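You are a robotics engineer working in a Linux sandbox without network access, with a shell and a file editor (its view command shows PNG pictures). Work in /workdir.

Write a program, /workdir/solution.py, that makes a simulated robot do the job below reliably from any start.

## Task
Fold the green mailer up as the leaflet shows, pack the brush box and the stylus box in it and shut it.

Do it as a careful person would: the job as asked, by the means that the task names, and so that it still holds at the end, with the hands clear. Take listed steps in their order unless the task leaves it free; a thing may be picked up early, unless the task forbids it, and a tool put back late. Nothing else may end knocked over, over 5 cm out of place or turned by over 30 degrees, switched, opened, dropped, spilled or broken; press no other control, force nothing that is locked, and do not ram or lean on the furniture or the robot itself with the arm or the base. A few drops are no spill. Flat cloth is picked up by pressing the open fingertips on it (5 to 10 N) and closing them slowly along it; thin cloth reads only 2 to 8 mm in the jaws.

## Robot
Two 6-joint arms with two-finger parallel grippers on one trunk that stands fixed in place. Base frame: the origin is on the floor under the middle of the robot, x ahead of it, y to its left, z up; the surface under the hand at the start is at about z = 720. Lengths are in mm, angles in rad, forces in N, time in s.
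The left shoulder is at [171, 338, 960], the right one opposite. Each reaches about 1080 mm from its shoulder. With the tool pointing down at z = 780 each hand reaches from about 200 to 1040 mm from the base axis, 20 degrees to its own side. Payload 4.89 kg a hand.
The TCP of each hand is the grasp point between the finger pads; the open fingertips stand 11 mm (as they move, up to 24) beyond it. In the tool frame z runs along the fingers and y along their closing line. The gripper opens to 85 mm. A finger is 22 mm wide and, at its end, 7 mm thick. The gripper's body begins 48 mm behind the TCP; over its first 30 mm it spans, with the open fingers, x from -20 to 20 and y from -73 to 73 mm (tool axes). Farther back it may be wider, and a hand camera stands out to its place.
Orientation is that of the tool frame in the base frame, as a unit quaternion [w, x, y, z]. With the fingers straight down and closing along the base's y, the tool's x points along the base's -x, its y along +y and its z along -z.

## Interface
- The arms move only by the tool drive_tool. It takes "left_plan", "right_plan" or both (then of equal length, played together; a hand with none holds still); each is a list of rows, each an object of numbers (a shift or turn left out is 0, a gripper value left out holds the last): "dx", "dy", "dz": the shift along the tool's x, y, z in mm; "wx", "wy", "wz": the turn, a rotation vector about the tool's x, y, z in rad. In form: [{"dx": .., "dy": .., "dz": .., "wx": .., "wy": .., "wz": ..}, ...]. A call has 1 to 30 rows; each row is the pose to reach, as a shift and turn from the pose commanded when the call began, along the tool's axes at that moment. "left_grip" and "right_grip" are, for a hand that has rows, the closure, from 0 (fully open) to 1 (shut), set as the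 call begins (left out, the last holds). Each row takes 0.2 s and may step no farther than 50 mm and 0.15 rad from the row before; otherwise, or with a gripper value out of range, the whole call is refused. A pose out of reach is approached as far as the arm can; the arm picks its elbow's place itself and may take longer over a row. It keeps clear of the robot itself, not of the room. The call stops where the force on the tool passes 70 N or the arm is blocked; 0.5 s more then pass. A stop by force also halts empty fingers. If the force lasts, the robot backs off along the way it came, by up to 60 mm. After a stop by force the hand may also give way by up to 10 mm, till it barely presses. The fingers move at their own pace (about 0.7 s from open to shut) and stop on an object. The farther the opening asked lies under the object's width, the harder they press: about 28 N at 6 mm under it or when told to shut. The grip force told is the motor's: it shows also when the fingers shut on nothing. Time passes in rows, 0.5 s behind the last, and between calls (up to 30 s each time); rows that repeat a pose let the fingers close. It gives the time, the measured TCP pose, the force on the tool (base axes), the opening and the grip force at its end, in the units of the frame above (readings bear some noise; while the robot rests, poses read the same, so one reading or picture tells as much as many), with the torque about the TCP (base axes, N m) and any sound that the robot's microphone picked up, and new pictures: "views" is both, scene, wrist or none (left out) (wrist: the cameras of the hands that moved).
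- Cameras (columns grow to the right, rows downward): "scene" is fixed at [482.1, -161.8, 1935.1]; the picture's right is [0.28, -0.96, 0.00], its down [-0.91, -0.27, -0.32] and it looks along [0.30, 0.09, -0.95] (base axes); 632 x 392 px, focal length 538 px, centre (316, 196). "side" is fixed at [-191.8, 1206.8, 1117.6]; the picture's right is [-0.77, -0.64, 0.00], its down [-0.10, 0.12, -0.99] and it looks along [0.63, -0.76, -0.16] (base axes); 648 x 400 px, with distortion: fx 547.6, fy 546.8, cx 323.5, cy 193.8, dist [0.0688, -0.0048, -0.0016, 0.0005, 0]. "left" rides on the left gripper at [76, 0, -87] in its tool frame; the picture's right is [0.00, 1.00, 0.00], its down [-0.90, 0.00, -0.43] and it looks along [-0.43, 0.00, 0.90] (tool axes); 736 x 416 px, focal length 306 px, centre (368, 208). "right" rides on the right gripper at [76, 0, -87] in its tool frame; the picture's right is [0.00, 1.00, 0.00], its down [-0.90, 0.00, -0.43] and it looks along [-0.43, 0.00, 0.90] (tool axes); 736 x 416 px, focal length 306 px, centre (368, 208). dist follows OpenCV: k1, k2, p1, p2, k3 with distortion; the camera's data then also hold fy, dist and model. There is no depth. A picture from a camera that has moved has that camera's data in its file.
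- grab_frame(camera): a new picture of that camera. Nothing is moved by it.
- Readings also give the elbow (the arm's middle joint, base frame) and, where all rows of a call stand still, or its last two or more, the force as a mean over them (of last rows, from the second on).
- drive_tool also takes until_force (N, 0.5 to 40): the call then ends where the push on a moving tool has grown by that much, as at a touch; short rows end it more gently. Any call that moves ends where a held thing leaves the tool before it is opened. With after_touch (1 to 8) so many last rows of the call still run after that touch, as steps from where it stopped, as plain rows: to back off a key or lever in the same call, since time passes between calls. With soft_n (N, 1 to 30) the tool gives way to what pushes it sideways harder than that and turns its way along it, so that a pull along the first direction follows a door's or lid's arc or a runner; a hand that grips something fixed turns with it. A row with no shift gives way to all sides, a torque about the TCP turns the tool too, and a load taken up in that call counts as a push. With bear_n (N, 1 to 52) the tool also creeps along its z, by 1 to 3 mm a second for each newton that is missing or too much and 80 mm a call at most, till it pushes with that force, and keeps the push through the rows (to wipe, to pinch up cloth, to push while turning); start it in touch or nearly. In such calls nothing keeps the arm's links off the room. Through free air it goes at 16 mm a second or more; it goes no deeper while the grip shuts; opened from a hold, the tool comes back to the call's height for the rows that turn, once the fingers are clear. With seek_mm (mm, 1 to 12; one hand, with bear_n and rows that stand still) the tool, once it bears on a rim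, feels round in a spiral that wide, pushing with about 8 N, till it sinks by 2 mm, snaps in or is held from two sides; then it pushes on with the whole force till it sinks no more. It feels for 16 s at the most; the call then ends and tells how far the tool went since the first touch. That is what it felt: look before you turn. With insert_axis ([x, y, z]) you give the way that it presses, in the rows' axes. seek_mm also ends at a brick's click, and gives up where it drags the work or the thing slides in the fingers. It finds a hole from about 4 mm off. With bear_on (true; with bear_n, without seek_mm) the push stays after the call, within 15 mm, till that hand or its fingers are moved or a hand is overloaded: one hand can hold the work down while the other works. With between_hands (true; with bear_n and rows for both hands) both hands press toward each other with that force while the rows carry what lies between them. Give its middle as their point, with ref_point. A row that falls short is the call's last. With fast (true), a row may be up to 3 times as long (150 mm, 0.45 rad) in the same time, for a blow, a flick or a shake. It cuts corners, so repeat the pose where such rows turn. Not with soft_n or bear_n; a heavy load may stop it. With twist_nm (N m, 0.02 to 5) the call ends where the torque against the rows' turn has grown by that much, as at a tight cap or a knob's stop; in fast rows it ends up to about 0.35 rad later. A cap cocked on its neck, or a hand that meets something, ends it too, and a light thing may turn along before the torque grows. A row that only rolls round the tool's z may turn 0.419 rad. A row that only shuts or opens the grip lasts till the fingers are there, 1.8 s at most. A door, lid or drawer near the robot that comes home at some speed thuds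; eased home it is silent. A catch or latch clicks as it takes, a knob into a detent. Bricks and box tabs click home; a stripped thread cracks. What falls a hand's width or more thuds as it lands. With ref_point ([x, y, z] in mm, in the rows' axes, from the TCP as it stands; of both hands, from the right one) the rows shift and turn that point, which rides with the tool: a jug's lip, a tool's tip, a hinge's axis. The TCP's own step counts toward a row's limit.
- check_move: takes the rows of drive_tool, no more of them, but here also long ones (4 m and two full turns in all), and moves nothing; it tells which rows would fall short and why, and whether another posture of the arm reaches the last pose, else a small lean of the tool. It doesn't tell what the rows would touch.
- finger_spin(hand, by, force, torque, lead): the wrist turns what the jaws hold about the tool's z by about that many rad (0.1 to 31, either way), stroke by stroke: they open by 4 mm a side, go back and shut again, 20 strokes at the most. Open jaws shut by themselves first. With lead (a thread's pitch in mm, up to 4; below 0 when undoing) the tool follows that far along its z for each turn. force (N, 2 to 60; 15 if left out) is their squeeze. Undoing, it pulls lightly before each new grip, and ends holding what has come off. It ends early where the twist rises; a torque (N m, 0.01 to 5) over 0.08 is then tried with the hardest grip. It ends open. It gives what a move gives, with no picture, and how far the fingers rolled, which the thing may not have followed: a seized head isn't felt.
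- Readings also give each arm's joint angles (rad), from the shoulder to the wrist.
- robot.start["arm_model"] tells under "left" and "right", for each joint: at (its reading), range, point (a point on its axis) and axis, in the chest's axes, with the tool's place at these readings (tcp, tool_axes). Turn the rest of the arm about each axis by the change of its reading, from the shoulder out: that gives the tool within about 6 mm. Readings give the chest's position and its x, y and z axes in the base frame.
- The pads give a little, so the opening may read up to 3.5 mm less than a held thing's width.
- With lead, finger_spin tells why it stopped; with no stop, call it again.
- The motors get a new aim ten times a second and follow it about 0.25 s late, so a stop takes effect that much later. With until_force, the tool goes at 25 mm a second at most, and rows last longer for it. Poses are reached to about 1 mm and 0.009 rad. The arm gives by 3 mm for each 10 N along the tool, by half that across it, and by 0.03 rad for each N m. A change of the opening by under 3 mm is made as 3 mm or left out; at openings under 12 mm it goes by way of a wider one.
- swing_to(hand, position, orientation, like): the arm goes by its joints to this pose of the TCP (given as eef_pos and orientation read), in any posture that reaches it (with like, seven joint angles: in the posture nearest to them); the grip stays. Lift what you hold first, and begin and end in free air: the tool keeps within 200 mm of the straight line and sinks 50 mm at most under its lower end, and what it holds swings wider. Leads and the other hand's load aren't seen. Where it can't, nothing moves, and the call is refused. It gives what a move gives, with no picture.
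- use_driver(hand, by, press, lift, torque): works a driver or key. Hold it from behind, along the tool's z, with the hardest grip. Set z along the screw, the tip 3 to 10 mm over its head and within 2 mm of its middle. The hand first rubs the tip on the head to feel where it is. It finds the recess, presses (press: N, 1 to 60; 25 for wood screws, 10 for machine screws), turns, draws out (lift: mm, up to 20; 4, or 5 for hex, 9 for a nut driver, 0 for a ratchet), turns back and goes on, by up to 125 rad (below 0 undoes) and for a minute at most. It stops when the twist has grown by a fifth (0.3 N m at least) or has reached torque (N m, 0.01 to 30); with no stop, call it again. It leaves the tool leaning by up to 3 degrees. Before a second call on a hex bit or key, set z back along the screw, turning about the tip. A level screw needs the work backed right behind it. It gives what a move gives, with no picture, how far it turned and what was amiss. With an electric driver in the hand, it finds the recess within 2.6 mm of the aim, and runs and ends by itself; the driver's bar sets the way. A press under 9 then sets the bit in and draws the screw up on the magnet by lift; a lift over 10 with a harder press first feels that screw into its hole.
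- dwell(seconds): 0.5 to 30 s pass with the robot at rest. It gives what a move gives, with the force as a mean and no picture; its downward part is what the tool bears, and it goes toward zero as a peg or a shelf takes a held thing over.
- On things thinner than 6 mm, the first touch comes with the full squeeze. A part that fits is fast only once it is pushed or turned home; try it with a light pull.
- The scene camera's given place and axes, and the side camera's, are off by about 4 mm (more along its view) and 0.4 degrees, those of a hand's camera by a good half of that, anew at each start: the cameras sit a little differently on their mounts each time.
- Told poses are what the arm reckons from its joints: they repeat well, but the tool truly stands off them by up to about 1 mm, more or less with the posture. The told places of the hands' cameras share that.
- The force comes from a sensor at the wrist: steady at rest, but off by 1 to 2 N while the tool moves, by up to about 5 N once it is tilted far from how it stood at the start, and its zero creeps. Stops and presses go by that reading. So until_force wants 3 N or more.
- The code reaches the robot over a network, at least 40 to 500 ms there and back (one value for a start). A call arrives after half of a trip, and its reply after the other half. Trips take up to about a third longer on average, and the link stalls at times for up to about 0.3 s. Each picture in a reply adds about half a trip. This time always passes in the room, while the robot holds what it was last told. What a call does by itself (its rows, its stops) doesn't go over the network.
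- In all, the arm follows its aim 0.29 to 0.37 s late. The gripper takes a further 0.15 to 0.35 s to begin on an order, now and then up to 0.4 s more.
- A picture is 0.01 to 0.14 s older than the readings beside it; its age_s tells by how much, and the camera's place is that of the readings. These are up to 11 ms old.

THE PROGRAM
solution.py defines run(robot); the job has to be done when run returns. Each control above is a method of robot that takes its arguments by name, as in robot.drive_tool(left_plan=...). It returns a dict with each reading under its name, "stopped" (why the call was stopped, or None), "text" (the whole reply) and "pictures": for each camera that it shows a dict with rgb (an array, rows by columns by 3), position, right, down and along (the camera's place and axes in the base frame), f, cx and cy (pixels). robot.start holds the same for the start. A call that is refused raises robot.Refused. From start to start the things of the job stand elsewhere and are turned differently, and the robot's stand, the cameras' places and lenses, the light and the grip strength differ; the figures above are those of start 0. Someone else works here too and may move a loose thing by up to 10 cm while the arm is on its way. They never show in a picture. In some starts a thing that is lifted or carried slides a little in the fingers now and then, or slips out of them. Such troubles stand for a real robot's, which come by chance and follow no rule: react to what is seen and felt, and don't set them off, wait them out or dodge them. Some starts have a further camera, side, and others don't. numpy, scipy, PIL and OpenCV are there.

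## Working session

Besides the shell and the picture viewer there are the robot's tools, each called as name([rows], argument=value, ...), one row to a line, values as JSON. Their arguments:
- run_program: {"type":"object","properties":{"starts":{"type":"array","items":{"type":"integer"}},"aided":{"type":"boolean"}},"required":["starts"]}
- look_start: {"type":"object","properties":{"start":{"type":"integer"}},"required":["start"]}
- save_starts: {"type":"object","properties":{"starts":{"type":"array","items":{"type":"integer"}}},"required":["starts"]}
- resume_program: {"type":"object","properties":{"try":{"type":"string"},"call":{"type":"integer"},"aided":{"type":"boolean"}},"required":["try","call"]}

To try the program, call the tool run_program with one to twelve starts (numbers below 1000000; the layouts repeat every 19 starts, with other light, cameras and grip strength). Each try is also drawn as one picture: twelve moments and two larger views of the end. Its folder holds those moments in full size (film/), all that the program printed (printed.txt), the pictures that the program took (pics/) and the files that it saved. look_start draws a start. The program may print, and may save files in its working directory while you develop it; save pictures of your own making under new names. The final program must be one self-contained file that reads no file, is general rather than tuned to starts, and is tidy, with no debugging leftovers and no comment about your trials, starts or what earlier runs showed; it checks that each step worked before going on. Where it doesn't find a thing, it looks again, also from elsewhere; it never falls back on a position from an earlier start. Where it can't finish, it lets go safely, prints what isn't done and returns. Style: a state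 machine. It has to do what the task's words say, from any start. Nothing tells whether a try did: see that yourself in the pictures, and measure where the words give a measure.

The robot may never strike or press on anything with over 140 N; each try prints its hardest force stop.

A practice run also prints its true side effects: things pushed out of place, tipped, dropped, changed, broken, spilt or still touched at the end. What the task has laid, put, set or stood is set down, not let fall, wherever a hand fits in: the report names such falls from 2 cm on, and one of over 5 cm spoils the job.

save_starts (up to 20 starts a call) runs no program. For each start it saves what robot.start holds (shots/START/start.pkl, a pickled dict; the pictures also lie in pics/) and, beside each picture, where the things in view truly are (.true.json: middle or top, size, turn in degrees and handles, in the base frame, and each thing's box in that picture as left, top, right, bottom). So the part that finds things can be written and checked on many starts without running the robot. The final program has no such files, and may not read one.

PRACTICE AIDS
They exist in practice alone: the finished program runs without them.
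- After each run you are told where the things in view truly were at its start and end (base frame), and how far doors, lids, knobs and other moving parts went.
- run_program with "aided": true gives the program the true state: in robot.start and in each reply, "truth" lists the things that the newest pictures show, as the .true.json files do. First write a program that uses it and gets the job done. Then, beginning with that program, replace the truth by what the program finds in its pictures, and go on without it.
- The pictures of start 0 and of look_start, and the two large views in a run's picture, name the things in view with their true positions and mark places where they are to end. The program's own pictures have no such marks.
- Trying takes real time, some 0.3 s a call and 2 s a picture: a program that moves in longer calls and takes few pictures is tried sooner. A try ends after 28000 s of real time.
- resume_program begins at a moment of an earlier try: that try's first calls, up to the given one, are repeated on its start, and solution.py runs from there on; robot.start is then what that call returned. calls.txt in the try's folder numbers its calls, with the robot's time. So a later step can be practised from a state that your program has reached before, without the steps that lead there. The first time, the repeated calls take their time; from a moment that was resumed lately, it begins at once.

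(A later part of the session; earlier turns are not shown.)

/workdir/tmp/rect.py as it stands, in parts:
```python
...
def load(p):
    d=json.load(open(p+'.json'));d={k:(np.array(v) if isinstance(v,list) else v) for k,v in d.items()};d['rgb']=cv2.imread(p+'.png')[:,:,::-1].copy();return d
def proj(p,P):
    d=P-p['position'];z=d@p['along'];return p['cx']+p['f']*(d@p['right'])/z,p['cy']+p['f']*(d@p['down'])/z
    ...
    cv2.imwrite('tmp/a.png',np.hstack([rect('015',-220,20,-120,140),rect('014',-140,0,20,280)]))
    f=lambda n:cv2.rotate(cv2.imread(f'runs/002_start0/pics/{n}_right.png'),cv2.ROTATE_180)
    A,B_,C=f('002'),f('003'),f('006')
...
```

View /workdir/tmp/a.png

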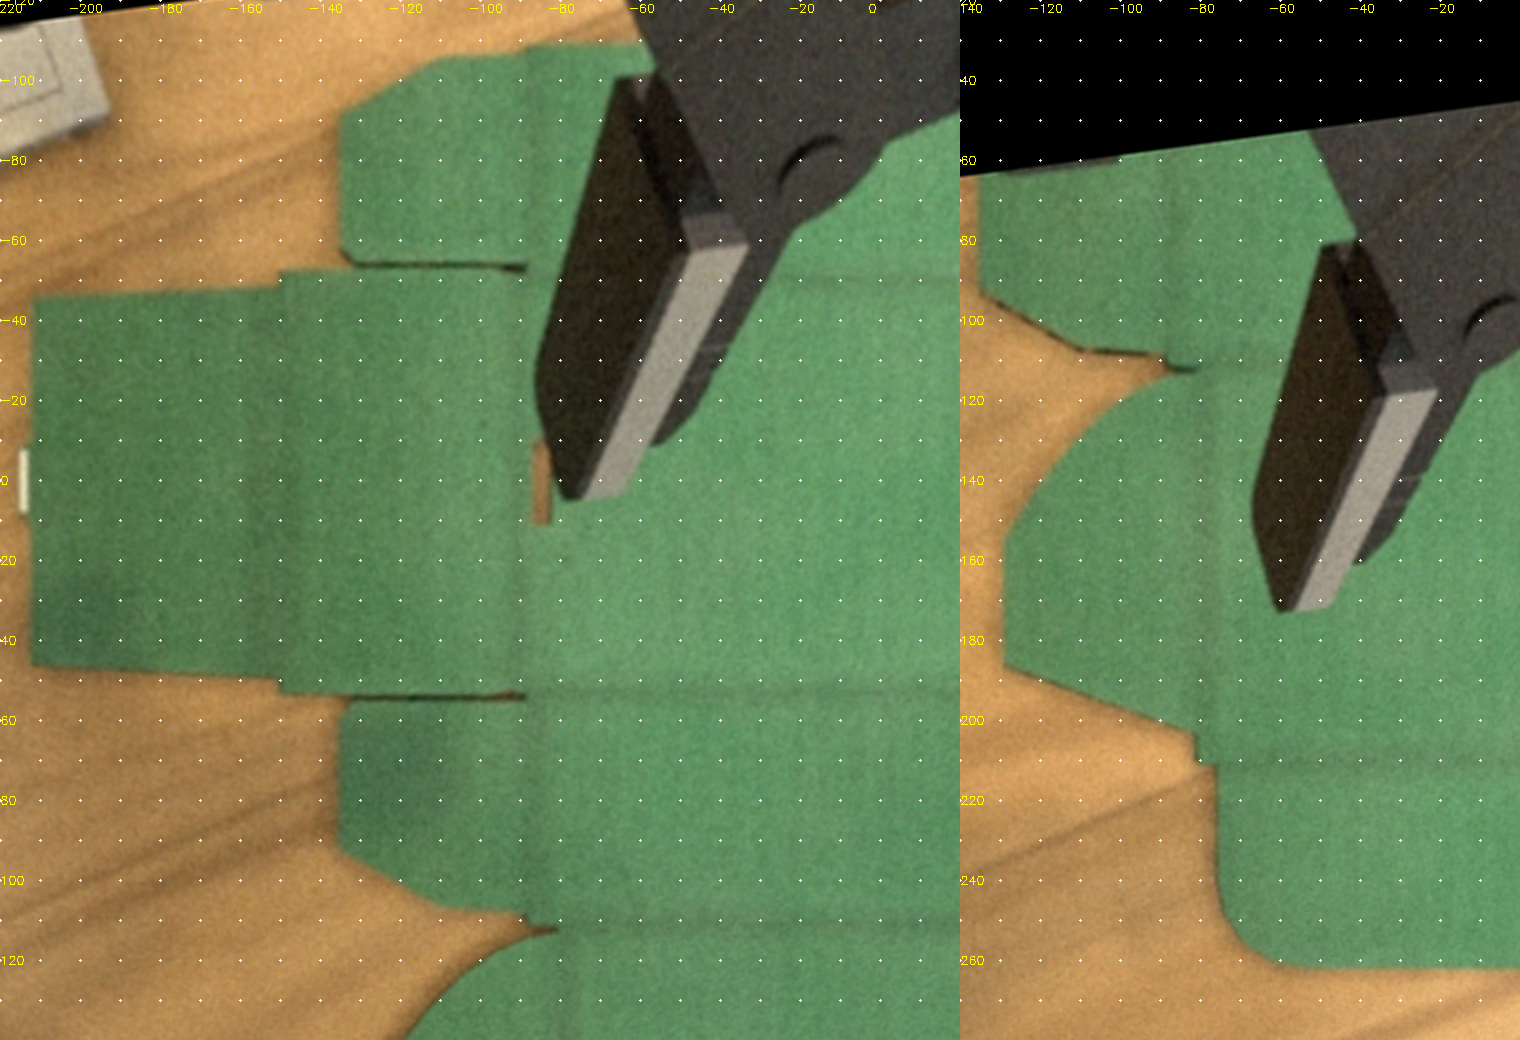

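View /workdir/tmp/b.png

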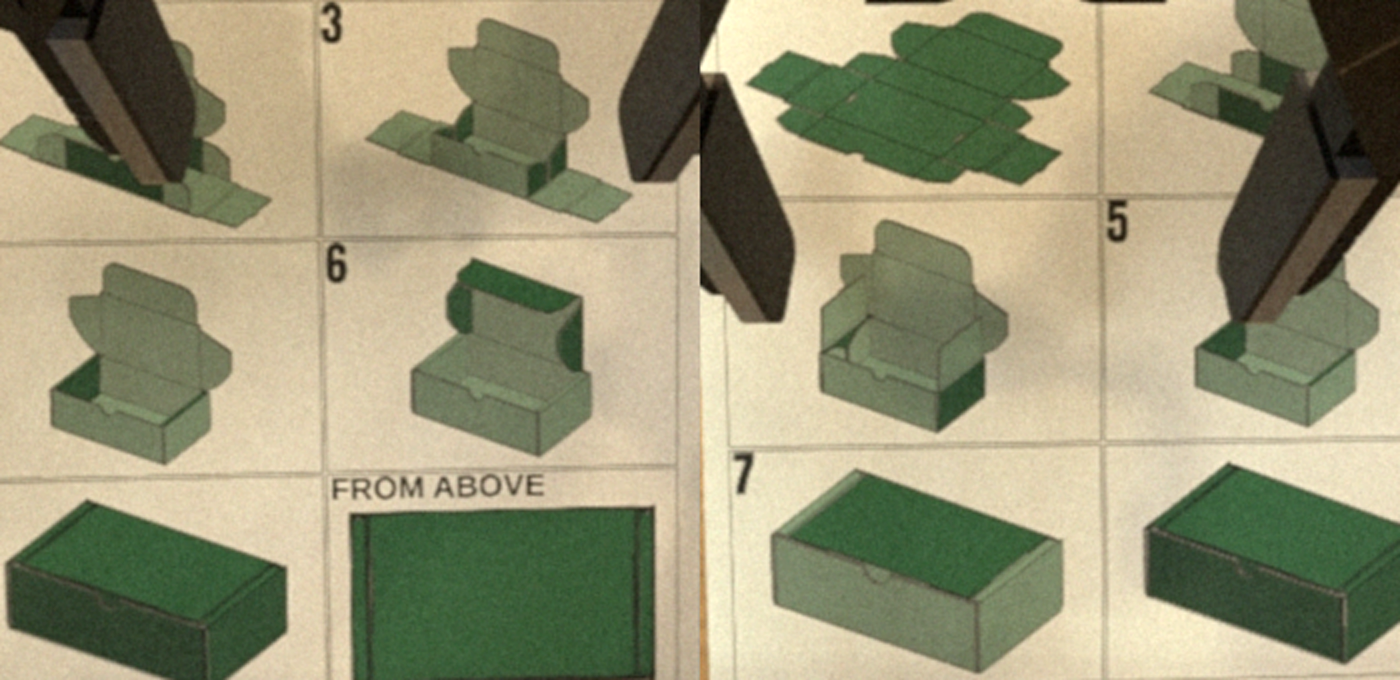

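```bash
cd /workdir; mkdir -p dev; cat > dev/core.py <<'E'
import math
import numpy as np
import cv2
from scipy.spatial.transform import Rotation

HANDS = ("left", "right")
UP = np.array([0.0, 0.0, 1.0])
KEYS = ("dx", "dy", "dz", "wx", "wy", "wz")


def unit(v):
    v = np.asarray(v, float)
    return v / np.linalg.norm(v)


def pose(position=(0, 0, 0), axes=None):
    t = np.eye(4)
    t[:3, 3] = position
    if axes is not None:
        t[:3, :3] = axes
    return t


def axes_of(z, x):
    z = unit(z)
    x = unit(np.asarray(x, float) - z * np.dot(x, z))
    return np.column_stack([x, np.cross(z, x), z])


def turn(axis, degrees, about=(0, 0, 0)):
    r = Rotation.from_rotvec(unit(axis) * math.radians(degrees)).as_matrix()
    about = np.asarray(about, float)
    return pose(about - r @ about, r)


def shift(x=0.0, y=0.0, z=0.0):
    return pose((x, y, z))


def apply(t, points):
    return np.asarray(points, float) @ t[:3, :3].T + t[:3, 3]


def rotvec(a, b):
    return Rotation.from_matrix(a[:3, :3].T @ b[:3, :3]).as_rotvec()


def blend(a, b, s):
    r = a[:3, :3] @ Rotation.from_rotvec(rotvec(a, b) * s).as_matrix()
    return pose(a[:3, 3] + s * (b[:3, 3] - a[:3, 3]), r)


class Rig:
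    def __init__(self, robot):
        self.robot = robot
        self.last = robot.start
        self.aim = {h: self.measured(h) for h in HANDS}

    def measured(self, hand):
        w, x, y, z = self.last[hand + "_orientation"]
        return pose(self.last[hand + "_eef_pos"], Rotation.from_quat([x, y, z, w]).as_matrix())

    def force(self, hand):
        return np.array(self.last[hand + "_wrist_force"], float)

    def gap(self, hand):
        return self.last[hand + "_finger_gap"]

    def sync(self, *hands):
        for h in hands or HANDS:
            self.aim[h] = self.measured(h)

    def move(self, left=None, right=None, step=40.0, swing=0.13, rest=0, **options):
        ways = {h: w for h, w in zip(HANDS, (left, right)) if w is not None}
        ways = {h: [self.aim[h]] + ([w] if isinstance(w, np.ndarray) else list(w)) for h, w in ways.items()}
        rows = {h: [] for h in ways}
        for k in range(1, max(map(len, ways.values()))):
            legs = {h: (w[min(k - 1, len(w) - 1)], w[min(k, len(w) - 1)]) for h, w in ways.items()}
            n = max(max(np.linalg.norm(b[:3, 3] - a[:3, 3]) / step, np.linalg.norm(rotvec(a, b)) / swing) for a, b in legs.values())
            n = max(1, math.ceil(n - 1e-6))
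            for h, (a, b) in legs.items():
                rows[h] += [blend(a, b, (i + 1) / n) for i in range(n)]
        for h in rows:
            rows[h] += [rows[h][-1]] * rest
        count = len(next(iter(rows.values())))
        views = options.pop("views", None)
        for first in range(0, count, 30):
            call = dict(options)
            if views and first + 30 >= count:
                call["views"] = views
            for h in rows:
                a = self.aim[h]
                call[h + "_plan"] = [dict(zip(KEYS, map(float, [*(a[:3, :3].T @ (b[:3, 3] - a[:3, 3])), *rotvec(a, b)]))) for b in rows[h][first:first + 30]]
            self.last = self.robot.drive_tool(**call)
            if self.last["stopped"]:
                self.sync(*rows)
                break
            for h in rows:
                self.aim[h] = rows[h][first:first + 30][-1]
        return self.last
E
cat > dev/dbg.py <<'E'
np.set_printoptions(precision=1, suppress=True, linewidth=200)
SHORT = {"front wall": "F", "back wall": "B", "left front ear": "lfe", "right front ear": "rfe", "left back ear": "lbe", "right back ear": "rbe", "left outer wall": "lo", "right outer wall": "ro", "left wall top": "lt", "right wall top": "rt", "left inner wall": "li", "right inner wall": "ri", "lid": "lid", "tuck flap": "tuck", "left lid wing": "lw", "right lid wing": "rw"}
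def truth_of(r):
    t = r.get("truth") or []
    if isinstance(t, dict): t = t.get("things", [])
    return {x["name"]: x for x in t}
def tstr(r):
    T = truth_of(r); s = ""
    if "green mailer" in T: m = T["green mailer"]; s += f"M{[round(x) for x in m['centre']]} yaw{m['yaw']:.0f} t{m['tilt']} "
    return s + " ".join(f"{v}={T['green mailer '+k]['now']:.0f}" for k, v in SHORT.items() if "green mailer " + k in T)
def true_M(r):
    m = truth_of(r)["green mailer"]
    return shift(m["centre"][0], m["centre"][1], 720) @ turn(UP, m["yaw"])
def show(g, tag, hands=HANDS, M=None, tip=24):
    s = f"[{g.last['time_s']:.0f}] {tag}:"
    Mi = np.eye(4) if M is None else np.linalg.inv(M)
    for h in hands:
        s += f" {h[0].upper()} p{apply(Mi @ g.measured(h), [0,0,tip])} f{Mi[:3,:3] @ g.force(h)} g{g.gap(h):.1f}"
    if g.last.get("stopped"): s += " STOP " + str(g.last["stopped"])[:60]
    for l in g.last["text"].split("\n"):
        if any(w in l for w in ("reach", "sound", "click", "thud", "heard", "short")): s += " | " + l[:150]
    if g.last.get("pictures"): s += "\n      " + tstr(g.last)
    print(s)
E
cat > dev/e1.py <<'E'
def tip(p, z=(0,0,-1), x=(-1,0,0), d=24):
    A = axes_of(z, x)
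    return pose(np.asarray(p, float) - d * A[:, 2], A)
def run(robot):
    g = Rig(robot)
    print(tstr(robot.start))
    g.move(right=tip([600,-250,745]), right_grip=1, rest=3); show(g,'above',['right'])
    g.move(right=tip([600,-250,710]), step=2, until_force=3); show(g,'touch table',['right'])
    print(g.last['text'])
    g.last=robot.dwell(seconds=1); show(g,'dwell',['right'])
    g.move(right=g.aim['right'],rest=3); show(g,'null',['right'])
    for i in range(3):
        g.move(right=shift(z=-1)@g.aim['right'],rest=3); show(g,'-1',['right'])
    g.move(right=shift(x=20)@g.aim['right'],step=4); show(g,'slide',['right'])
    g.move(right=shift(z=20)@g.aim['right'],rest=3); show(g,'up',['right'])
    g.move(right=[tip([600,-250,780]),tip([770,0,780],d=11),tip([770,0,735],d=11)], right_grip=0, rest=3); show(g,'above',['right'],tip=11)
    g.move(right=tip([770,0,710],d=11), step=2, until_force=4); show(g,'touch card',['right'],tip=11)
    g.move(right=shift(z=-2)@g.aim['right'],rest=3); show(g,'-2',['right'],tip=11)
    g.move(right=shift(x=-60)@g.aim['right'],step=8,views='both'); show(g,'drag',['right'],tip=11)
    g.move(right=shift(x=-60)@g.aim['right'],step=8,views='scene'); show(g,'drag',['right'],tip=11)
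    g.move(right=g.aim['right']@turn(UP,40),views='scene'); show(g,'rot',['right'],tip=11)
    g.move(right=g.aim['right']@turn(UP,-40),views='scene'); show(g,'rot',['right'],tip=11)
    g.move(right=shift(z=150,y=-200)@g.aim['right'],views='scene'); show(g,'up',['right'],tip=11)
E
cat dev/core.py dev/dbg.py dev/e1.py > solution.py
```

```text
(no output)
```

run_program(starts=[7], aided=true)

```text
start 7: the program ran to its end; ended at 36 s after 17 calls; force stops 0; side effects: none; picture: runs/003_start7/film.png
truly, at the start (base frame, mm): green mailer middle [826.0, -2.0, 721.0], turned 91.0 degrees; brush box middle [947.0, -244.0, 729.0], turned 63.0 degrees; green mailer inside top [822.0, -2.0, 723.0], turned 91.0 degrees; stylus box middle [931.0, 276.0, 729.0], turned -68.0 degrees; green mailer left lid wing middle [667.0, -102.0, 721.0], turned to 0.0 degrees (shut 90.0, open 0.0); green mailer left inner wall middle [828.0, -183.0, 721.0], turned to -0.0 degrees (shut 90.0, open 0.0); green mailer left back ear middle [748.0, -110.0, 721.0], turned to 0.0 degrees (shut 90.0, open 0.0); green mailer left wall top middle [827.0, -152.0, 721.0], turned to -0.0 degrees (shut 90.0, open 0.0); green mailer left outer wall middle [827.0, -119.0, 721.0], turned to -0.0 degrees (shut 90.0, open 0.0); green mailer right lid wing middle [665.0, 94.0, 721.0], turned to 0.0 degrees (shut 90.0, open 0.0); green mailer right inner wall middle [823.0, 180.0, 721.0], turned to -0.0 degrees (shut 90.0, open 0.0); green mailer lid middle [666.0, -4.0, 721.0], turned to -0.0 degrees (shut 90.0, open 0.0); green mailer right back ear middle [745.0, 105.0, 721.0], turned to 0.0 degrees (shut 90.0, open 0.0); green mailer tuck flap middle [591.0,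 -5.0, 721.0], turned to -0.0 degrees (shut 90.0, open 0.0); green mailer right wall top middle [824.0, 148.0, 721.0], turned to -0.0 degrees (shut 90.0, open 0.0); green mailer back wall middle [745.0, -3.0, 721.0], turned to -0.0 degrees (shut 90.0, open 0.0)
truly, at the end (base frame, mm): green mailer middle [746.0, -3.0, 722.0], turned 89.0 degrees; brush box middle [947.0, -244.0, 729.0], turned 63.0 degrees; green mailer inside top [742.0, -3.0, 723.0], turned 89.0 degrees; stylus box middle [931.0, 276.0, 729.0], turned -68.0 degrees; green mailer left back ear middle [665.0, -109.0, 722.0], turned to 0.0 degrees (shut 90.0, open 0.0); green mailer left inner wall middle [743.0, -184.0, 722.0], turned to 0.0 degrees (shut 90.0, open 0.0); green mailer left wall top middle [743.0, -153.0, 722.0], turned to 0.0 degrees (shut 90.0, open 0.0); green mailer left lid wing middle [584.0, -99.0, 722.0], turned to 0.0 degrees (shut 90.0, open 0.0); green mailer left outer wall middle [744.0, -120.0, 722.0], turned to 0.0 degrees (shut 90.0, open 0.0); green mailer left front ear middle [823.0, -112.0, 722.0], turned to 0.0 degrees (shut 90.0, open 0.0); green mailer back wall middle [665.0, -2.0, 721.0], turned to 0.0 degrees (shut 90.0, open 0.0); green mailer lid middle [586.0, -1.0, 722.0], turned to 0.0 degrees (shut 90.0, open 0.0); green mailer tuck flap middle [511.0, 1.0, 722.0], turned to 0.0 degrees (shut 90.0, open 0.0); green mailer front wall middle [826.0, -4.0, 722.0], turned to -0.0 degrees (shut 90.0, open 0.0); green mailer right lid wing middle [587.0, 98.0, 722.0], turned to 0.1 degrees (shut 90.0, open 0.0); green mailer right back ear middle [668.0, 106.0, 722.0], turned to 0.0 degrees (shut 90.0, open 0.0)
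truly, parts that move: green mailer left lid wing turns from 90 (shut) to 0 (open) degrees: 0 at the start, 0 to 0 on the way, 0 at the end; green mailer left inner wall turns from 90 (shut) to 0 (open) degrees: -0 at the start, -0 to -0 on the way, 0 at the end; green mailer left back ear turns from 90 (shut) to 0 (open) degrees: 0 at the start, 0 to 0 on the way, 0 at the end; green mailer left wall top turns from 90 (shut) to 0 (open) degrees: -0 at the start, -0 to -0 on the way, 0 at the end; green mailer left outer wall turns from 90 (shut) to 0 (open) degrees: -0 at the start, -0 to -0 on the way, 0 at the end; green mailer right lid wing turns from 90 (shut) to 0 (open) degrees: 0 at the start, 0 to 0.1 on the way, 0.1 at the end; green mailer right inner wall turns from 90 (shut) to 0 (open) degrees: -0 at the start, -0 to -0 on the way, -0 at the end; green mailer lid turns from 90 (shut) to 0 (open) degrees: -0 at the start, -0 to -0 on the way, 0 at the end
-0.1  0.2] g0.0
[6] touch table: R p[ 600.4 -249.5  719.2] f[-0.1  0.   0.8] g0.0 STOP stopped in row 15 (right hand): the force on the tool change
time_s: 6.2
left_eef_pos: [635.9, 310.4, 1051.7]
left_orientation: [0.0, 0.0, 1.0, 0.0]
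left_wrist_force: [0.1, -0.1, -0.1]
left_moment: [0.01, 0.02, 0.01]
left_finger_gap: 85.2
left_grip_force: 0.0
left_joint angles: [-0.042, 0.208, 0.0, 1.576, 1.782, 1.571, -0.044]
left_elbow: [148.3, 417.0, 1376.1]
right_eef_pos: [600.4, -249.5, 743.2]
right_orientation: [0.001, 0.001, 1.0, 0.001]
right_wrist_force: [-0.1, 0.0, 0.8]
right_moment: [0.0, 0.0, 0.01]
right_finger_gap: 0.0
right_grip_force: 22.4
right_joint angles: [0.066, 0.588, 0.0, 1.976, 2.566, 1.569, 0.068]
right_elbow: [295.0, -396.9, 1314.1]
right joints allow a turn about the tool's z of: [2.967, -2.967]
chest position: [-0.1, -0.2, 960.1]
chest axes: [[1.0, 0.0, 0.0], [0.0, 1.0, 0.0], [0.0, 0.0, 1.0]]
stopped in row 15 (right hand): the force on the tool changed by as much as was asked; the commanded pose now lies on the row's line, as far along as the tool got
[8] dwell: R p[ 600.4 -249.5  719.2] f[-0.1  0.   0.1] g0.0
[9] null: R p[ 600.4 -249.5  719.2] f[0.2 0.  0.1] g0.0
[11] -1: R p[ 600.5 -249.5  719.2] f[-0.4  0.   2.7] g0.0
[12] -1: R p[ 600.5 -249.5  719.1] f[-1.1  0.   5.3] g0.0
[14] -1: R p[ 600.5 -249.5  719.1] f[-1.5 -0.2  8. ] g0.0
[16] slide: R p[ 619.9 -249.8  719.3] f[-4.7  0.   8.2] g0.0
[17] up: R p[ 620.  -249.8  736.1] f[ 0.  -0.4 -0.6] g0.0
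[21] above: R p[769.   -0.4 734.6] f[ 0.  -0.4  0.3] g85.2
[23] touch card: R p[769.1   0.4 721.9] f[-0.2 -0.2  1.1] g85.2 STOP stopped in row 10 (right hand): the force on the tool change
[25] -2: R p[769.1   0.5 721.8] f[-0.8 -0.5  4.1] g85.2
[27] drag: R p[709.2  -0.3 721.9] f[1.9 0.1 3.5] g85.2
      M[789, -3, 721] yaw90 t0 F=-0 B=-0 lbe=0 rbe=0 lo=0 ro=0 lt=0 rt=0 lid=0 tuck=0 lw=0 rw=0
[30] drag: R p[649.6   0.1 721.8] f[ 2.1 -0.3  3.8] g85.2
      M[748, -4, 722] yaw89 t0 F=-0 B=-0 lbe=0 rbe=0 lo=0 ro=0 lt=0 rt=0 lid=0 tuck=0 lw=0 rw=0
[32] rot: R p[649.1  -0.  721.9] f[ 0.2 -0.5  5.3] g85.2
      M[746, -6, 722] yaw87 t0 F=-0 B=-0 lbe=0 rbe=0 lo=0 ro=0 lt=0 rt=0 lid=0 tuck=0 lw=0 rw=0
[34] rot: R p[648.8  -0.1 721.8] f[-0.1  0.   5.3] g85.2
      M[746, -3, 722] yaw89 t0 F=-0 B=-0 lbe=0 rbe=0 lo=0 ro=0 lt=0 rt=0 lid=0 tuck=0 lw=0 rw=0
[36] up: R p[ 649.3 -201.1  869.9] f[ 0.2  0.1 -0.3] g85.2
      M[746, -3, 722] yaw89 t0 F=-0 B=0 lfe=0 lbe=0 rbe=0 lo=0 lt=0 li=0 lid=0 tuck=0 lw=0 rw=0
```

```bash
cd /workdir; head -c 2600 runs/003*/printed.txt
```

```text
M[826, -2, 721] yaw91 t0 B=-0 lbe=0 rbe=0 lo=-0 lt=-0 rt=-0 li=-0 ri=-0 lid=-0 tuck=-0 lw=0 rw=0
[2] above: R p[ 599.8 -249.7  744.8] f[ 0.2 -0.1  0.2] g0.0
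[6] touch table: R p[ 600.4 -249.5  719.2] f[-0.1  0.   0.8] g0.0 STOP stopped in row 15 (right hand): the force on the tool change
time_s: 6.2
left_eef_pos: [635.9, 310.4, 1051.7]
left_orientation: [0.0, 0.0, 1.0, 0.0]
left_wrist_force: [0.1, -0.1, -0.1]
left_moment: [0.01, 0.02, 0.01]
left_finger_gap: 85.2
left_grip_force: 0.0
left_joint angles: [-0.042, 0.208, 0.0, 1.576, 1.782, 1.571, -0.044]
left_elbow: [148.3, 417.0, 1376.1]
right_eef_pos: [600.4, -249.5, 743.2]
right_orientation: [0.001, 0.001, 1.0, 0.001]
right_wrist_force: [-0.1, 0.0, 0.8]
right_moment: [0.0, 0.0, 0.01]
right_finger_gap: 0.0
right_grip_force: 22.4
right_joint angles: [0.066, 0.588, 0.0, 1.976, 2.566, 1.569, 0.068]
right_elbow: [295.0, -396.9, 1314.1]
right joints allow a turn about the tool's z of: [2.967, -2.967]
chest position: [-0.1, -0.2, 960.1]
chest axes: [[1.0, 0.0, 0.0], [0.0, 1.0, 0.0], [0.0, 0.0, 1.0]]
stopped in row 15 (right hand): the force on the tool changed by as much as was asked; the commanded pose now lies on the row's line, as far along as the tool got
[8] dwell: R p[ 600.4 -249.5  719.2] f[-0.1  0.   0.1] g0.0
[9] null: R p[ 600.4 -249.5  719.2] f[0.2 0.  0.1] g0.0
[11] -1: R p[ 600.5 -249.5  719.2] f[-0.4  0.   2.7] g0.0
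[12] -1: R p[ 600.5 -249.5  719.1] f[-1.1  0.   5.3] g0.0
[14] -1: R p[ 600.5 -249.5  719.1] f[-1.5 -0.2  8. ] g0.0
[16] slide: R p[ 619.9 -249.8  719.3] f[-4.7  0.   8.2] g0.0
[17] up: R p[ 620.  -249.8  736.1] f[ 0.  -0.4 -0.6] g0.0
[21] above: R p[769.   -0.4 734.6] f[ 0.  -0.4  0.3] g85.2
[23] touch card: R p[769.1   0.4 721.9] f[-0.2 -0.2  1.1] g85.2 STOP stopped in row 10 (right hand): the force on the tool change
[25] -2: R p[769.1   0.5 721.8] f[-0.8 -0.5  4.1] g85.2
[27] drag: R p[709.2  -0.3 721.9] f[1.9 0.1 3.5] g85.2
      M[789, -3, 721] yaw90 t0 F=-0 B=-0 lbe=0 rbe=0 lo=0 ro=0 lt=0 rt=0 lid=0 tuck=0 lw=0 rw=0
[30] drag: R p[649.6   0.1 721.8] f[ 2.1 -0.3  3.8] g85.2
      M[748, -4, 722] yaw89 t0 F=-0 B=-0 lbe=0 rbe=0 lo=0 ro=0 lt=0 rt=0 lid=0 tuck=0 lw=0 rw=0
[32] rot: R p[649.1  -0.  721.9] f[ 0.2 -0.5  5.3] g85.2
      M[746, -6, 722] yaw87 t0 F=-0 B=-0 lbe=0 rbe=0 lo=0 ro=0 lt=0 rt=0 lid=0 tuck=0 lw=0 rw=0
[34] rot: R p[648.8  -0.1 721.8] f[-0.1  0.   5.3] g85.2
      M[746, -3, 722] yaw89 t0 F=-0 B=-0 lbe=0 rbe=0 lo=0 ro=0 lt=0 rt=0 lid=0 tuck=0 lw=0 rw=0
[36] up: R p[ 649.3 -201.1  869.9] f[ 0.2  0.1 -0.3] g85.2
      M[746, -3, 722] yaw89 t0 F=-0 B=0 lfe=0 lbe=0 rbe
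```

```bash
cd /workdir; cat >> dev/dbg.py <<'E'
def tip(p, z=(0,0,-1), x=(-1,0,0), d=24):
    A = axes_of(z, x)
    return pose(np.asarray(p, float) - d * A[:, 2], A)
CAM = pose((76,0,-87), axes_of([-0.4315,0,0.9021],[-0.9021,0,-0.4315]))
def campose(c, target, down):
    return pose(c, axes_of(np.array(target,float)-c, down)) @ np.linalg.inv(CAM)
def lean(deg, az):
    a, t = math.radians(az), math.radians(deg)
    return np.array([-math.sin(t)*math.cos(a), -math.sin(t)*math.sin(a), -math.cos(t)])
E
cat > dev/e2.py <<'E'
def run(robot):
    g = Rig(robot)
    M = shift(746,-3,719.2) @ turn(UP,89)
    g.move(right=tip([650,-120,880],d=0), left=campose([650,130,950],[650,-120,950],[0,0,-1]) if 0 else campose([650,130,980],[650,-120,940],[0,0,1]), rest=2, views='wrist'); show(g,'a')
    g.move(right=tip([650,-120,880],x=(0,-1,0),d=0), left=g.aim['left'], rest=2, views='wrist'); show(g,'b')
    g.move(right=g.aim['right'], left=g.aim['left'], right_grip=1, rest=6, views='wrist'); show(g,'c')
    g.move(right=tip([650,-120,880],d=0), left=g.aim['left'], rest=2, views='wrist'); show(g,'d')
    hold = lambda z: M @ tip([50,10,z], lean(25,20), (1,0,0))
    lift = lambda y,z,t=0: M @ tip([-45,y,z], lean(t,-90), (0,-1,0))
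    g.move(left=hold(60), right=lift(-128,60), left_grip=1); show(g,'e',M=M)
    g.move(left=hold(15), right=lift(-128,1.0)); show(g,'e',M=M)
    g.move(left=hold(-5),step=3,until_force=5); show(g,'hold',['left'],M=M)
    g.move(left=shift(z=-4)@g.aim['left'],rest=2); show(g,'hold',['left'],M=M)
    g.move(right=lift(-105,1.0),step=2,until_force=4); show(g,'edge',M=M)
    y0=apply(np.linalg.inv(M)@g.aim['right'],[0,0,24])[1]
    for d,z in ((0.7,1),(1,3),(1.2,6),(2,10),(4,15)):
        g.move(right=lift(y0+d,z),step=2,rest=2,views='both' if z in(6,15) else None); show(g,f'lift {d} {z}',M=M)
E
cat dev/core.py dev/dbg.py dev/e2.py > solution.py
```

```text
(no output)
```

resume_program(try="003_start7", call=17, aided=true)

```text
start 7: the program ran to its end; ended at 71 s after 14 calls; force stops 0; side effects: post box is still touched; picture: runs/004_start7/film.png
truly, at the start (base frame, mm): green mailer middle [826.0, -2.0, 721.0], turned 91.0 degrees; brush box middle [947.0, -244.0, 729.0], turned 63.0 degrees; green mailer inside top [822.0, -2.0, 723.0], turned 91.0 degrees; stylus box middle [931.0, 276.0, 729.0], turned -68.0 degrees; green mailer left lid wing middle [667.0, -102.0, 721.0], turned to 0.0 degrees (shut 90.0, open 0.0); green mailer left inner wall middle [828.0, -183.0, 721.0], turned to -0.0 degrees (shut 90.0, open 0.0); green mailer left back ear middle [748.0, -110.0, 721.0], turned to 0.0 degrees (shut 90.0, open 0.0); green mailer left wall top middle [827.0, -152.0, 721.0], turned to -0.0 degrees (shut 90.0, open 0.0); green mailer left outer wall middle [827.0, -119.0, 721.0], turned to -0.0 degrees (shut 90.0, open 0.0); green mailer right lid wing middle [665.0, 94.0, 721.0], turned to 0.0 degrees (shut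 90.0, open 0.0); green mailer right inner wall middle [823.0, 180.0, 721.0], turned to -0.0 degrees (shut 90.0, open 0.0); green mailer lid middle [666.0, -4.0, 721.0], turned to -0.0 degrees (shut 90.0, open 0.0); green mailer right back ear middle [745.0, 105.0, 721.0], turned to 0.0 degrees (shut 90.0, open 0.0); green mailer tuck flap middle [591.0, -5.0, 721.0], turned to -0.0 degrees (shut 90.0, open 0.0); green mailer right wall top middle [824.0, 148.0, 721.0], turned to -0.0 degrees (shut 90.0, open 0.0); green mailer back wall middle [745.0, -3.0, 721.0], turned to -0.0 degrees (shut 90.0, open 0.0)
truly, at the end (base frame, mm): green mailer middle [744.0, -3.0, 721.0], turned 88.0 degrees; brush box middle [947.0, -244.0, 729.0], turned 63.0 degrees; green mailer inside top [740.0, -3.0, 723.0], turned 88.0 degrees; stylus box middle [931.0, 276.0, 729.0], turned -68.0 degrees; green mailer right outer wall middle [748.0, 114.0, 722.0], turned to 0.0 degrees (shut 90.0, open 0.0); green mailer front wall middle [824.0, -6.0, 722.0], turned to 0.0 degrees (shut 90.0, open 0.0); green mailer left front ear middle [819.0, -113.0, 722.0], turned to 0.0 degrees (shut 90.0, open 0.0); green mailer right back ear middle [669.0, 107.0, 722.0], turned to 0.0 degrees (shut 90.0, open 0.0); green mailer back wall middle [663.0, 0.0, 721.0], turned to -0.0 degrees (shut 90.0, open 0.0); green mailer right wall top middle [749.0, 147.0, 722.0], turned to 0.0 degrees (shut 90.0, open 0.0); green mailer right front ear middle [827.0, 101.0, 722.0], turned to 0.0 degrees (shut 90.0, open 0.0); green mailer right inner wall middle [750.0, 178.0, 722.0], turned to 0.0 degrees (shut 90.0, open 0.0); green mailer left outer wall middle [739.0, -120.0, 721.0], turned to -0.0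 degrees (shut 90.0, open 0.0); green mailer right lid wing middle [588.0, 101.0, 722.0], turned to 0.1 degrees (shut 90.0, open 0.0); green mailer lid middle [584.0, 3.0, 722.0], turned to 0.0 degrees (shut 90.0, open 0.0); green mailer left wall top middle [738.0, -153.0, 722.0], turned to 0.0 degrees (shut 90.0, open 0.0)
truly, parts that move: green mailer left lid wing turns from 90 (shut) to 0 (open) degrees: 0 at the start, 0 to 0 on the way, 0 at the end; green mailer left inner wall turns from 90 (shut) to 0 (open) degrees: -0 at the start, -0 to -0 on the way, 0 at the end; green mailer left back ear turns from 90 (shut) to 0 (open) degrees: 0 at the start, 0 to 0 on the way, 0 at the end; green mailer left wall top turns from 90 (shut) to 0 (open) degrees: -0 at the start, -0 to -0 on the way, 0 at the end; green mailer left outer wall turns from 90 (shut) to 0 (open) degrees: -0 at the start, -0 to -0 on the way, -0 at the end; green mailer right lid wing turns from 90 (shut) to 0 (open) degrees: 0 at the start, 0 to 0.1 on the way, 0.1 at the end; green mailer right inner wall turns from 90 (shut) to 0 (open) degrees: -0 at the start, -0 to -0 on the way, 0 at the end; green mailer lid turns from 90 (shut) to 0 (open) degrees: -0 at the start, -0 to -0 on the way, 0 at the end
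[40] a: L p[649.9  -4.5 979.4] f[-0.2  3.5  0.6] g85.2 R p[ 649.8 -119.5  855.1] f[ 0.  -0.3 -0.6] g85.2
      M[746, -3, 722] yaw89 t0 F=-0 B=0 lfe=0 lbe=0 rbe=0 lo=0 lt=0 li=0 lid=0 tuck=0 lw=0 rw=0
[44] b: L p[649.8  -4.3 979.5] f[-0.3  3.5  0.7] g85.2 R p[ 649.7 -119.5  855.1] f[ 0.5 -0.3 -0.1] g85.2
      M[746, -3, 722] yaw89 t0 F=-0 B=0 lfe=0 lbe=0 rbe=0 lo=0 lt=0 li=0 lid=0 tuck=0 lw=0 rw=0
[47] c: L p[649.8  -4.3 979.5] f[-0.2  3.5  0.7] g85.2 R p[ 649.7 -119.5  855.1] f[ 0.4 -0.4 -0.1] g0.0
      M[746, -3, 722] yaw89 t0 F=-0 B=0 lfe=0 lbe=0 rbe=0 lo=0 lt=0 li=0 lid=0 tuck=0 lw=0 rw=0
[50] d: L p[649.8  -4.3 979.6] f[-0.3  3.7  0.7] g85.2 R p[ 649.8 -119.6  855. ] f[ 0.4 -0.5  0. ] g0.0
      M[746, -3, 722] yaw89 t0 F=-0 B=0 lfe=0 lbe=0 rbe=0 lo=0 lt=0 li=0 lid=0 tuck=0 lw=0 rw=0
[56] e: L p[49.4  9.7 60.2] f[1.6 0.7 0.2] g0.0 R p[ -45.3 -127.6   59.1] f[-0.2 -0.1  0.3] g0.0
[58] e: L p[49.4  9.9 14.6] f[1.6 0.2 0.1] g0.0 R p[ -45.2 -127.9   -0.1] f[-0.1 -0.4  0. ] g0.0
[59] hold: L p[49.6 10.3  8.5] f[1.5 0.2 1.1] g0.0 STOP stopped in row 5 (left hand): the force on the tool changed 
[60] hold: L p[49.6 10.3  7.6] f[2.2 2.3 7.2] g0.0
[62] edge: L p[49.9 10.7  8.1] f[2.  1.2 1.8] g0.0 R p[ -45.8 -118.9    0.1] f[-0.1 -0.1 -0.1] g0.0 STOP stopped in row 7 (right hand): the force on the tool changed
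[64] lift 0.7 1: L p[49.9 10.7  8.1] f[1.9 0.9 1.4] g0.0 R p[ -44.7 -118.6    0.3] f[-0.2 -0.1 -0.1] g0.0
[66] lift 1 3: L p[49.9 10.7  8.1] f[2.1 0.9 1.5] g0.0 R p[ -44.4 -118.5    2.5] f[ 0.1 -0.2 -0.1] g0.0
[67] lift 1.2 6: L p[49.9 10.6  8.1] f[2.  0.9 1.2] g0.0 R p[ -44.6 -118.4    5.4] f[-0.1 -0.2 -0.1] g0.0
      M[744, -3, 721] yaw88 t0 F=0 B=-0 lfe=0 rfe=0 rbe=0 lo=0 ro=0 lt=0 rt=0 ri=0 lid=0 rw=0
[69] lift 2 10: L p[49.9 10.6  8.1] f[1.9 0.8 1.4] g0.0 R p[ -44.6 -117.6    9.7] f[ 0.  -0.3 -0.2] g0.0
[71] lift 4 15: L p[49.8 10.6  8.1] f[2.  0.9 1.5] g0.0 R p[ -44.9 -115.1   14.7] f[-0.2 -0.  -0.4] g0.0
      M[744, -3, 721] yaw88 t0 F=0 B=-0 lfe=0 rfe=0 rbe=0 lo=-0 ro=0 lt=0 rt=0 ri=0 lid=0 rw=0
```

```bash
cd /workdir; cat > dev/mont.py <<'E'
import sys,cv2,numpy as np,glob,os
# usage: mont.py run cols scale name1 name2 ...   (name may have :x0,y0,x1,y1 crop)
run=sorted(glob.glob(f'/workdir/runs/{int(sys.argv[1]):03d}_*'))[0];cols=int(sys.argv[2]);sc=float(sys.argv[3])
ims=[]
for n in sys.argv[4:]:
    n,_,c=n.partition(':')
    fs=sorted(glob.glob(f'{run}/pics/{n}.png')+glob.glob(f'{run}/{n}.png'))
    for f in fs:
        im=cv2.imread(f)
        if f.endswith(('left.png','right.png')): im=cv2.rotate(im,cv2.ROTATE_180)
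        if c: x0,y0,x1,y1=map(int,c.split(','));im=im[y0:y1,x0:x1]
        im=cv2.resize(im,None,fx=sc,fy=sc,interpolation=cv2.INTER_CUBIC if sc>1 else cv2.INTER_AREA)
        im=(255*(im/255.)**0.8).astype('u1')
        cv2.putText(im,os.path.basename(f)[:-4],(3,14),0,.5,(0,255,255),1);ims.append(im)
H=max(i.shape[0] for i in ims);W=max(i.shape[1] for i in ims)
ims=[cv2.copyMakeBorder(i,0,H-i.shape[0],0,W-i.shape[1],0) for i in ims]
while len(ims)%cols:ims.append(ims[0]*0)
cv2.imwrite('/workdir/tmp/a.png',np.vstack([np.hstack(ims[i:i+cols]) for i in range(0,len(ims),cols)]))
E
ls runs/004*/pics/*png | xargs -n1 basename | tr '\n' ' '; python3 dev/mont.py 4 2 1 '0[12]*_left' '0[12]*_right' 
```

```text
023_scene.png 024_left.png 024_right.png 025_left.png 025_right.png 027_left.png 027_right.png 028_left.png 028_right.png 039_right.png 039_scene.png 041_right.png 041_scene.png 
```

```bash
cd /workdir; python3 dev/mont.py 4 2 1 '02*_left' '039_right' '041_scene'
```

```text
(no output)
```

View /workdir/tmp/a.png

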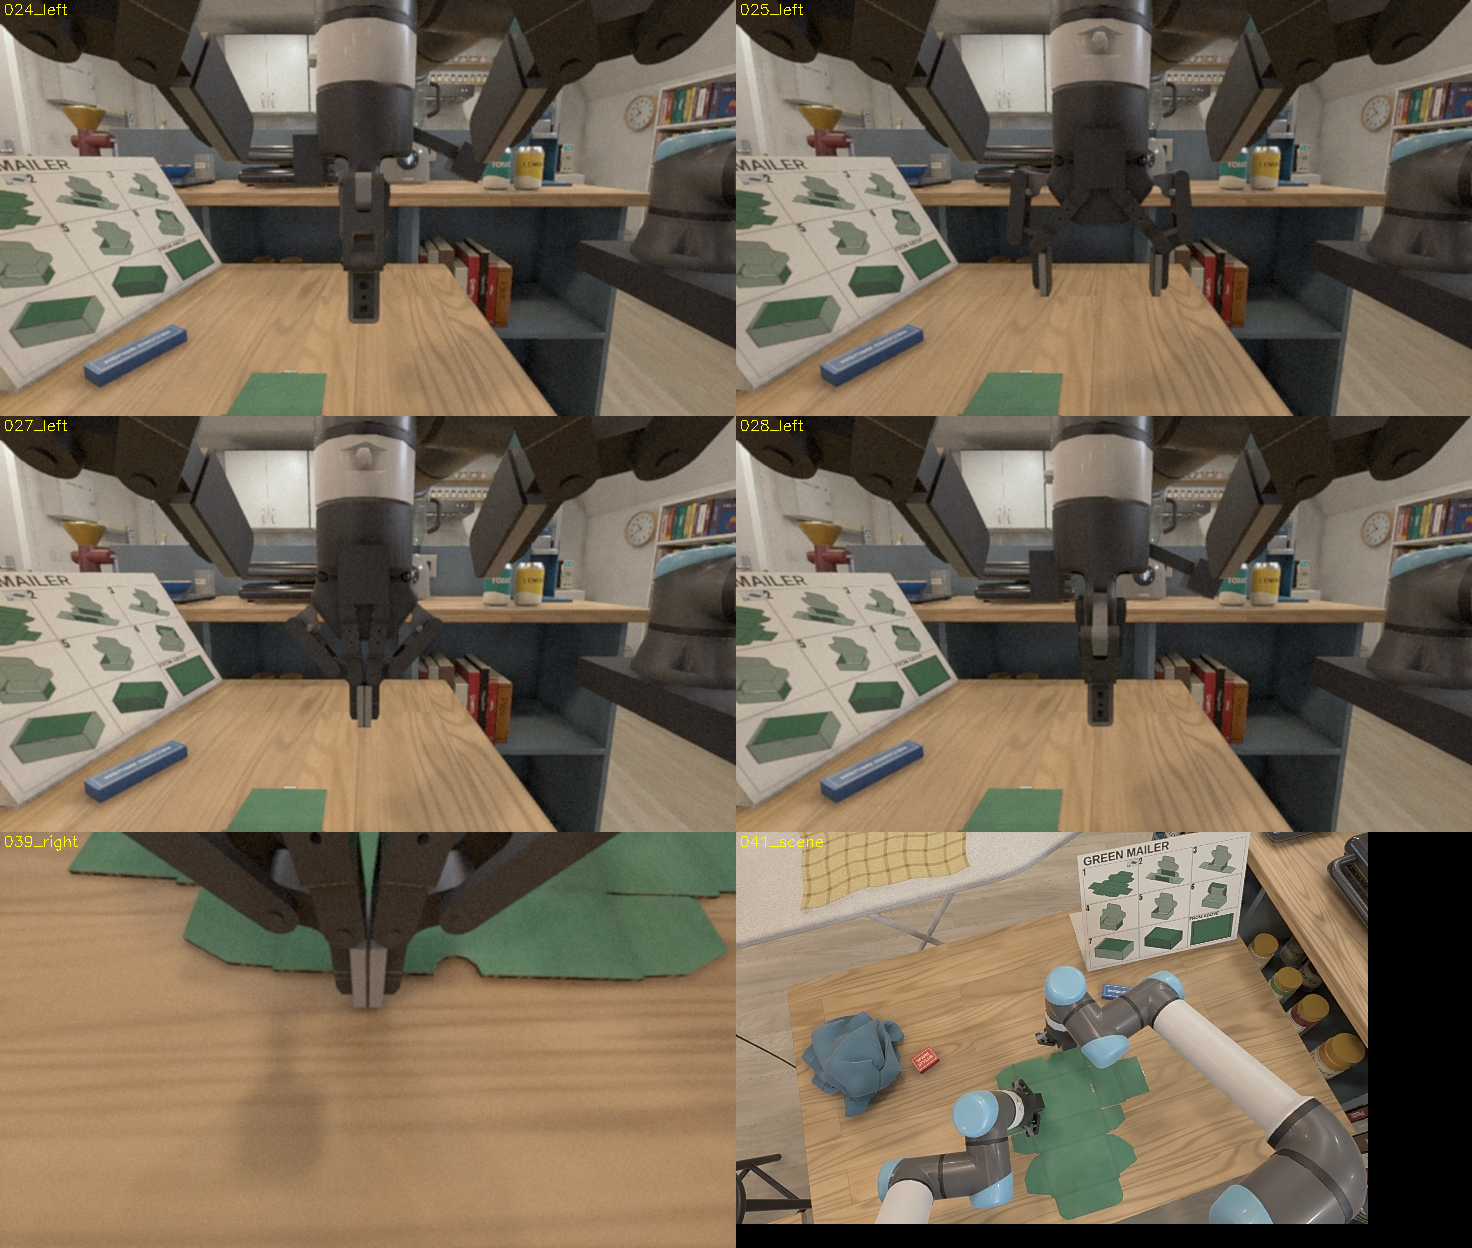

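```bash
cd /workdir; cat > tmp/r2.py <<'E'
import sys;sys.path.insert(0,'tmp')
from rect import *
out=[]
for n in ('025','027','028'):
    p=load(f'runs/004_start7/pics/{n}_left');S=3
    X,Z=np.meshgrid(np.arange(-100,100,1/S) if n=='028' else np.arange(-80,80,1/S),np.arange(200,-40,-1/S))
    P=np.stack([649.8+X,-119.5+X*0,879.1+Z],-1)
    u,v=proj(p,P)
    im=cv2.remap(p['rgb'][:,:,::-1],(u-.5).astype('f4'),(v-.5).astype('f4'),cv2.INTER_CUBIC)
    im=(255*(im/255.)**0.55).astype('u1')
    x0=int(X[0,0])
    for x in range(x0,-x0,10):
        for z in range(-40,200,10): cv2.circle(im,((x-x0)*S,(200-z)*S),1,(0,255,255),-1)
        if x%20==0:cv2.putText(im,str(x),((x-x0)*S-12,12),0,.4,(0,255,255))
    for z in range(-40,200,20):cv2.putText(im,str(z),(0,(200-z)*S+4),0,.4,(0,255,255))
    out.append(im)
cv2.imwrite('tmp/a.png',np.hstack(out))
E
python3 tmp/r2.py
cat > dev/e2.py <<'E'
def run(robot):
    g = Rig(robot)
    M = shift(744,-3,719.2) @ turn(UP,88)
    hold = lambda z: M @ tip([50,10,z], lean(25,20), (1,0,0))
    lift = lambda y,z,t=0: M @ tip([-45,y,z], lean(t,-90), (0,-1,0))
    H=hold(1.5)
    g.move(left=H, right=lift(-128,15),rest=2); show(g,'e',M=M)
    g.move(left=H, right=lift(-128,1.0),rest=2); show(g,'e',M=M)
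    g.move(left=H, right=lift(-105,1.0),step=2,until_force=4); show(g,'edge',M=M)
    y0=apply(np.linalg.inv(M)@g.aim['right'],[0,0,24])[1]
    for d,z in ((0.7,1),(1,3),(1.2,6),(2,10),(4,15)):
        g.move(left=H,right=lift(y0+d,z),step=2,rest=2,views='wrist' if z in(6,15) else None); show(g,f'lift {d} {z}',M=M)
E
cat dev/core.py dev/dbg.py dev/e2.py > solution.py
```

```text
(no output)
```

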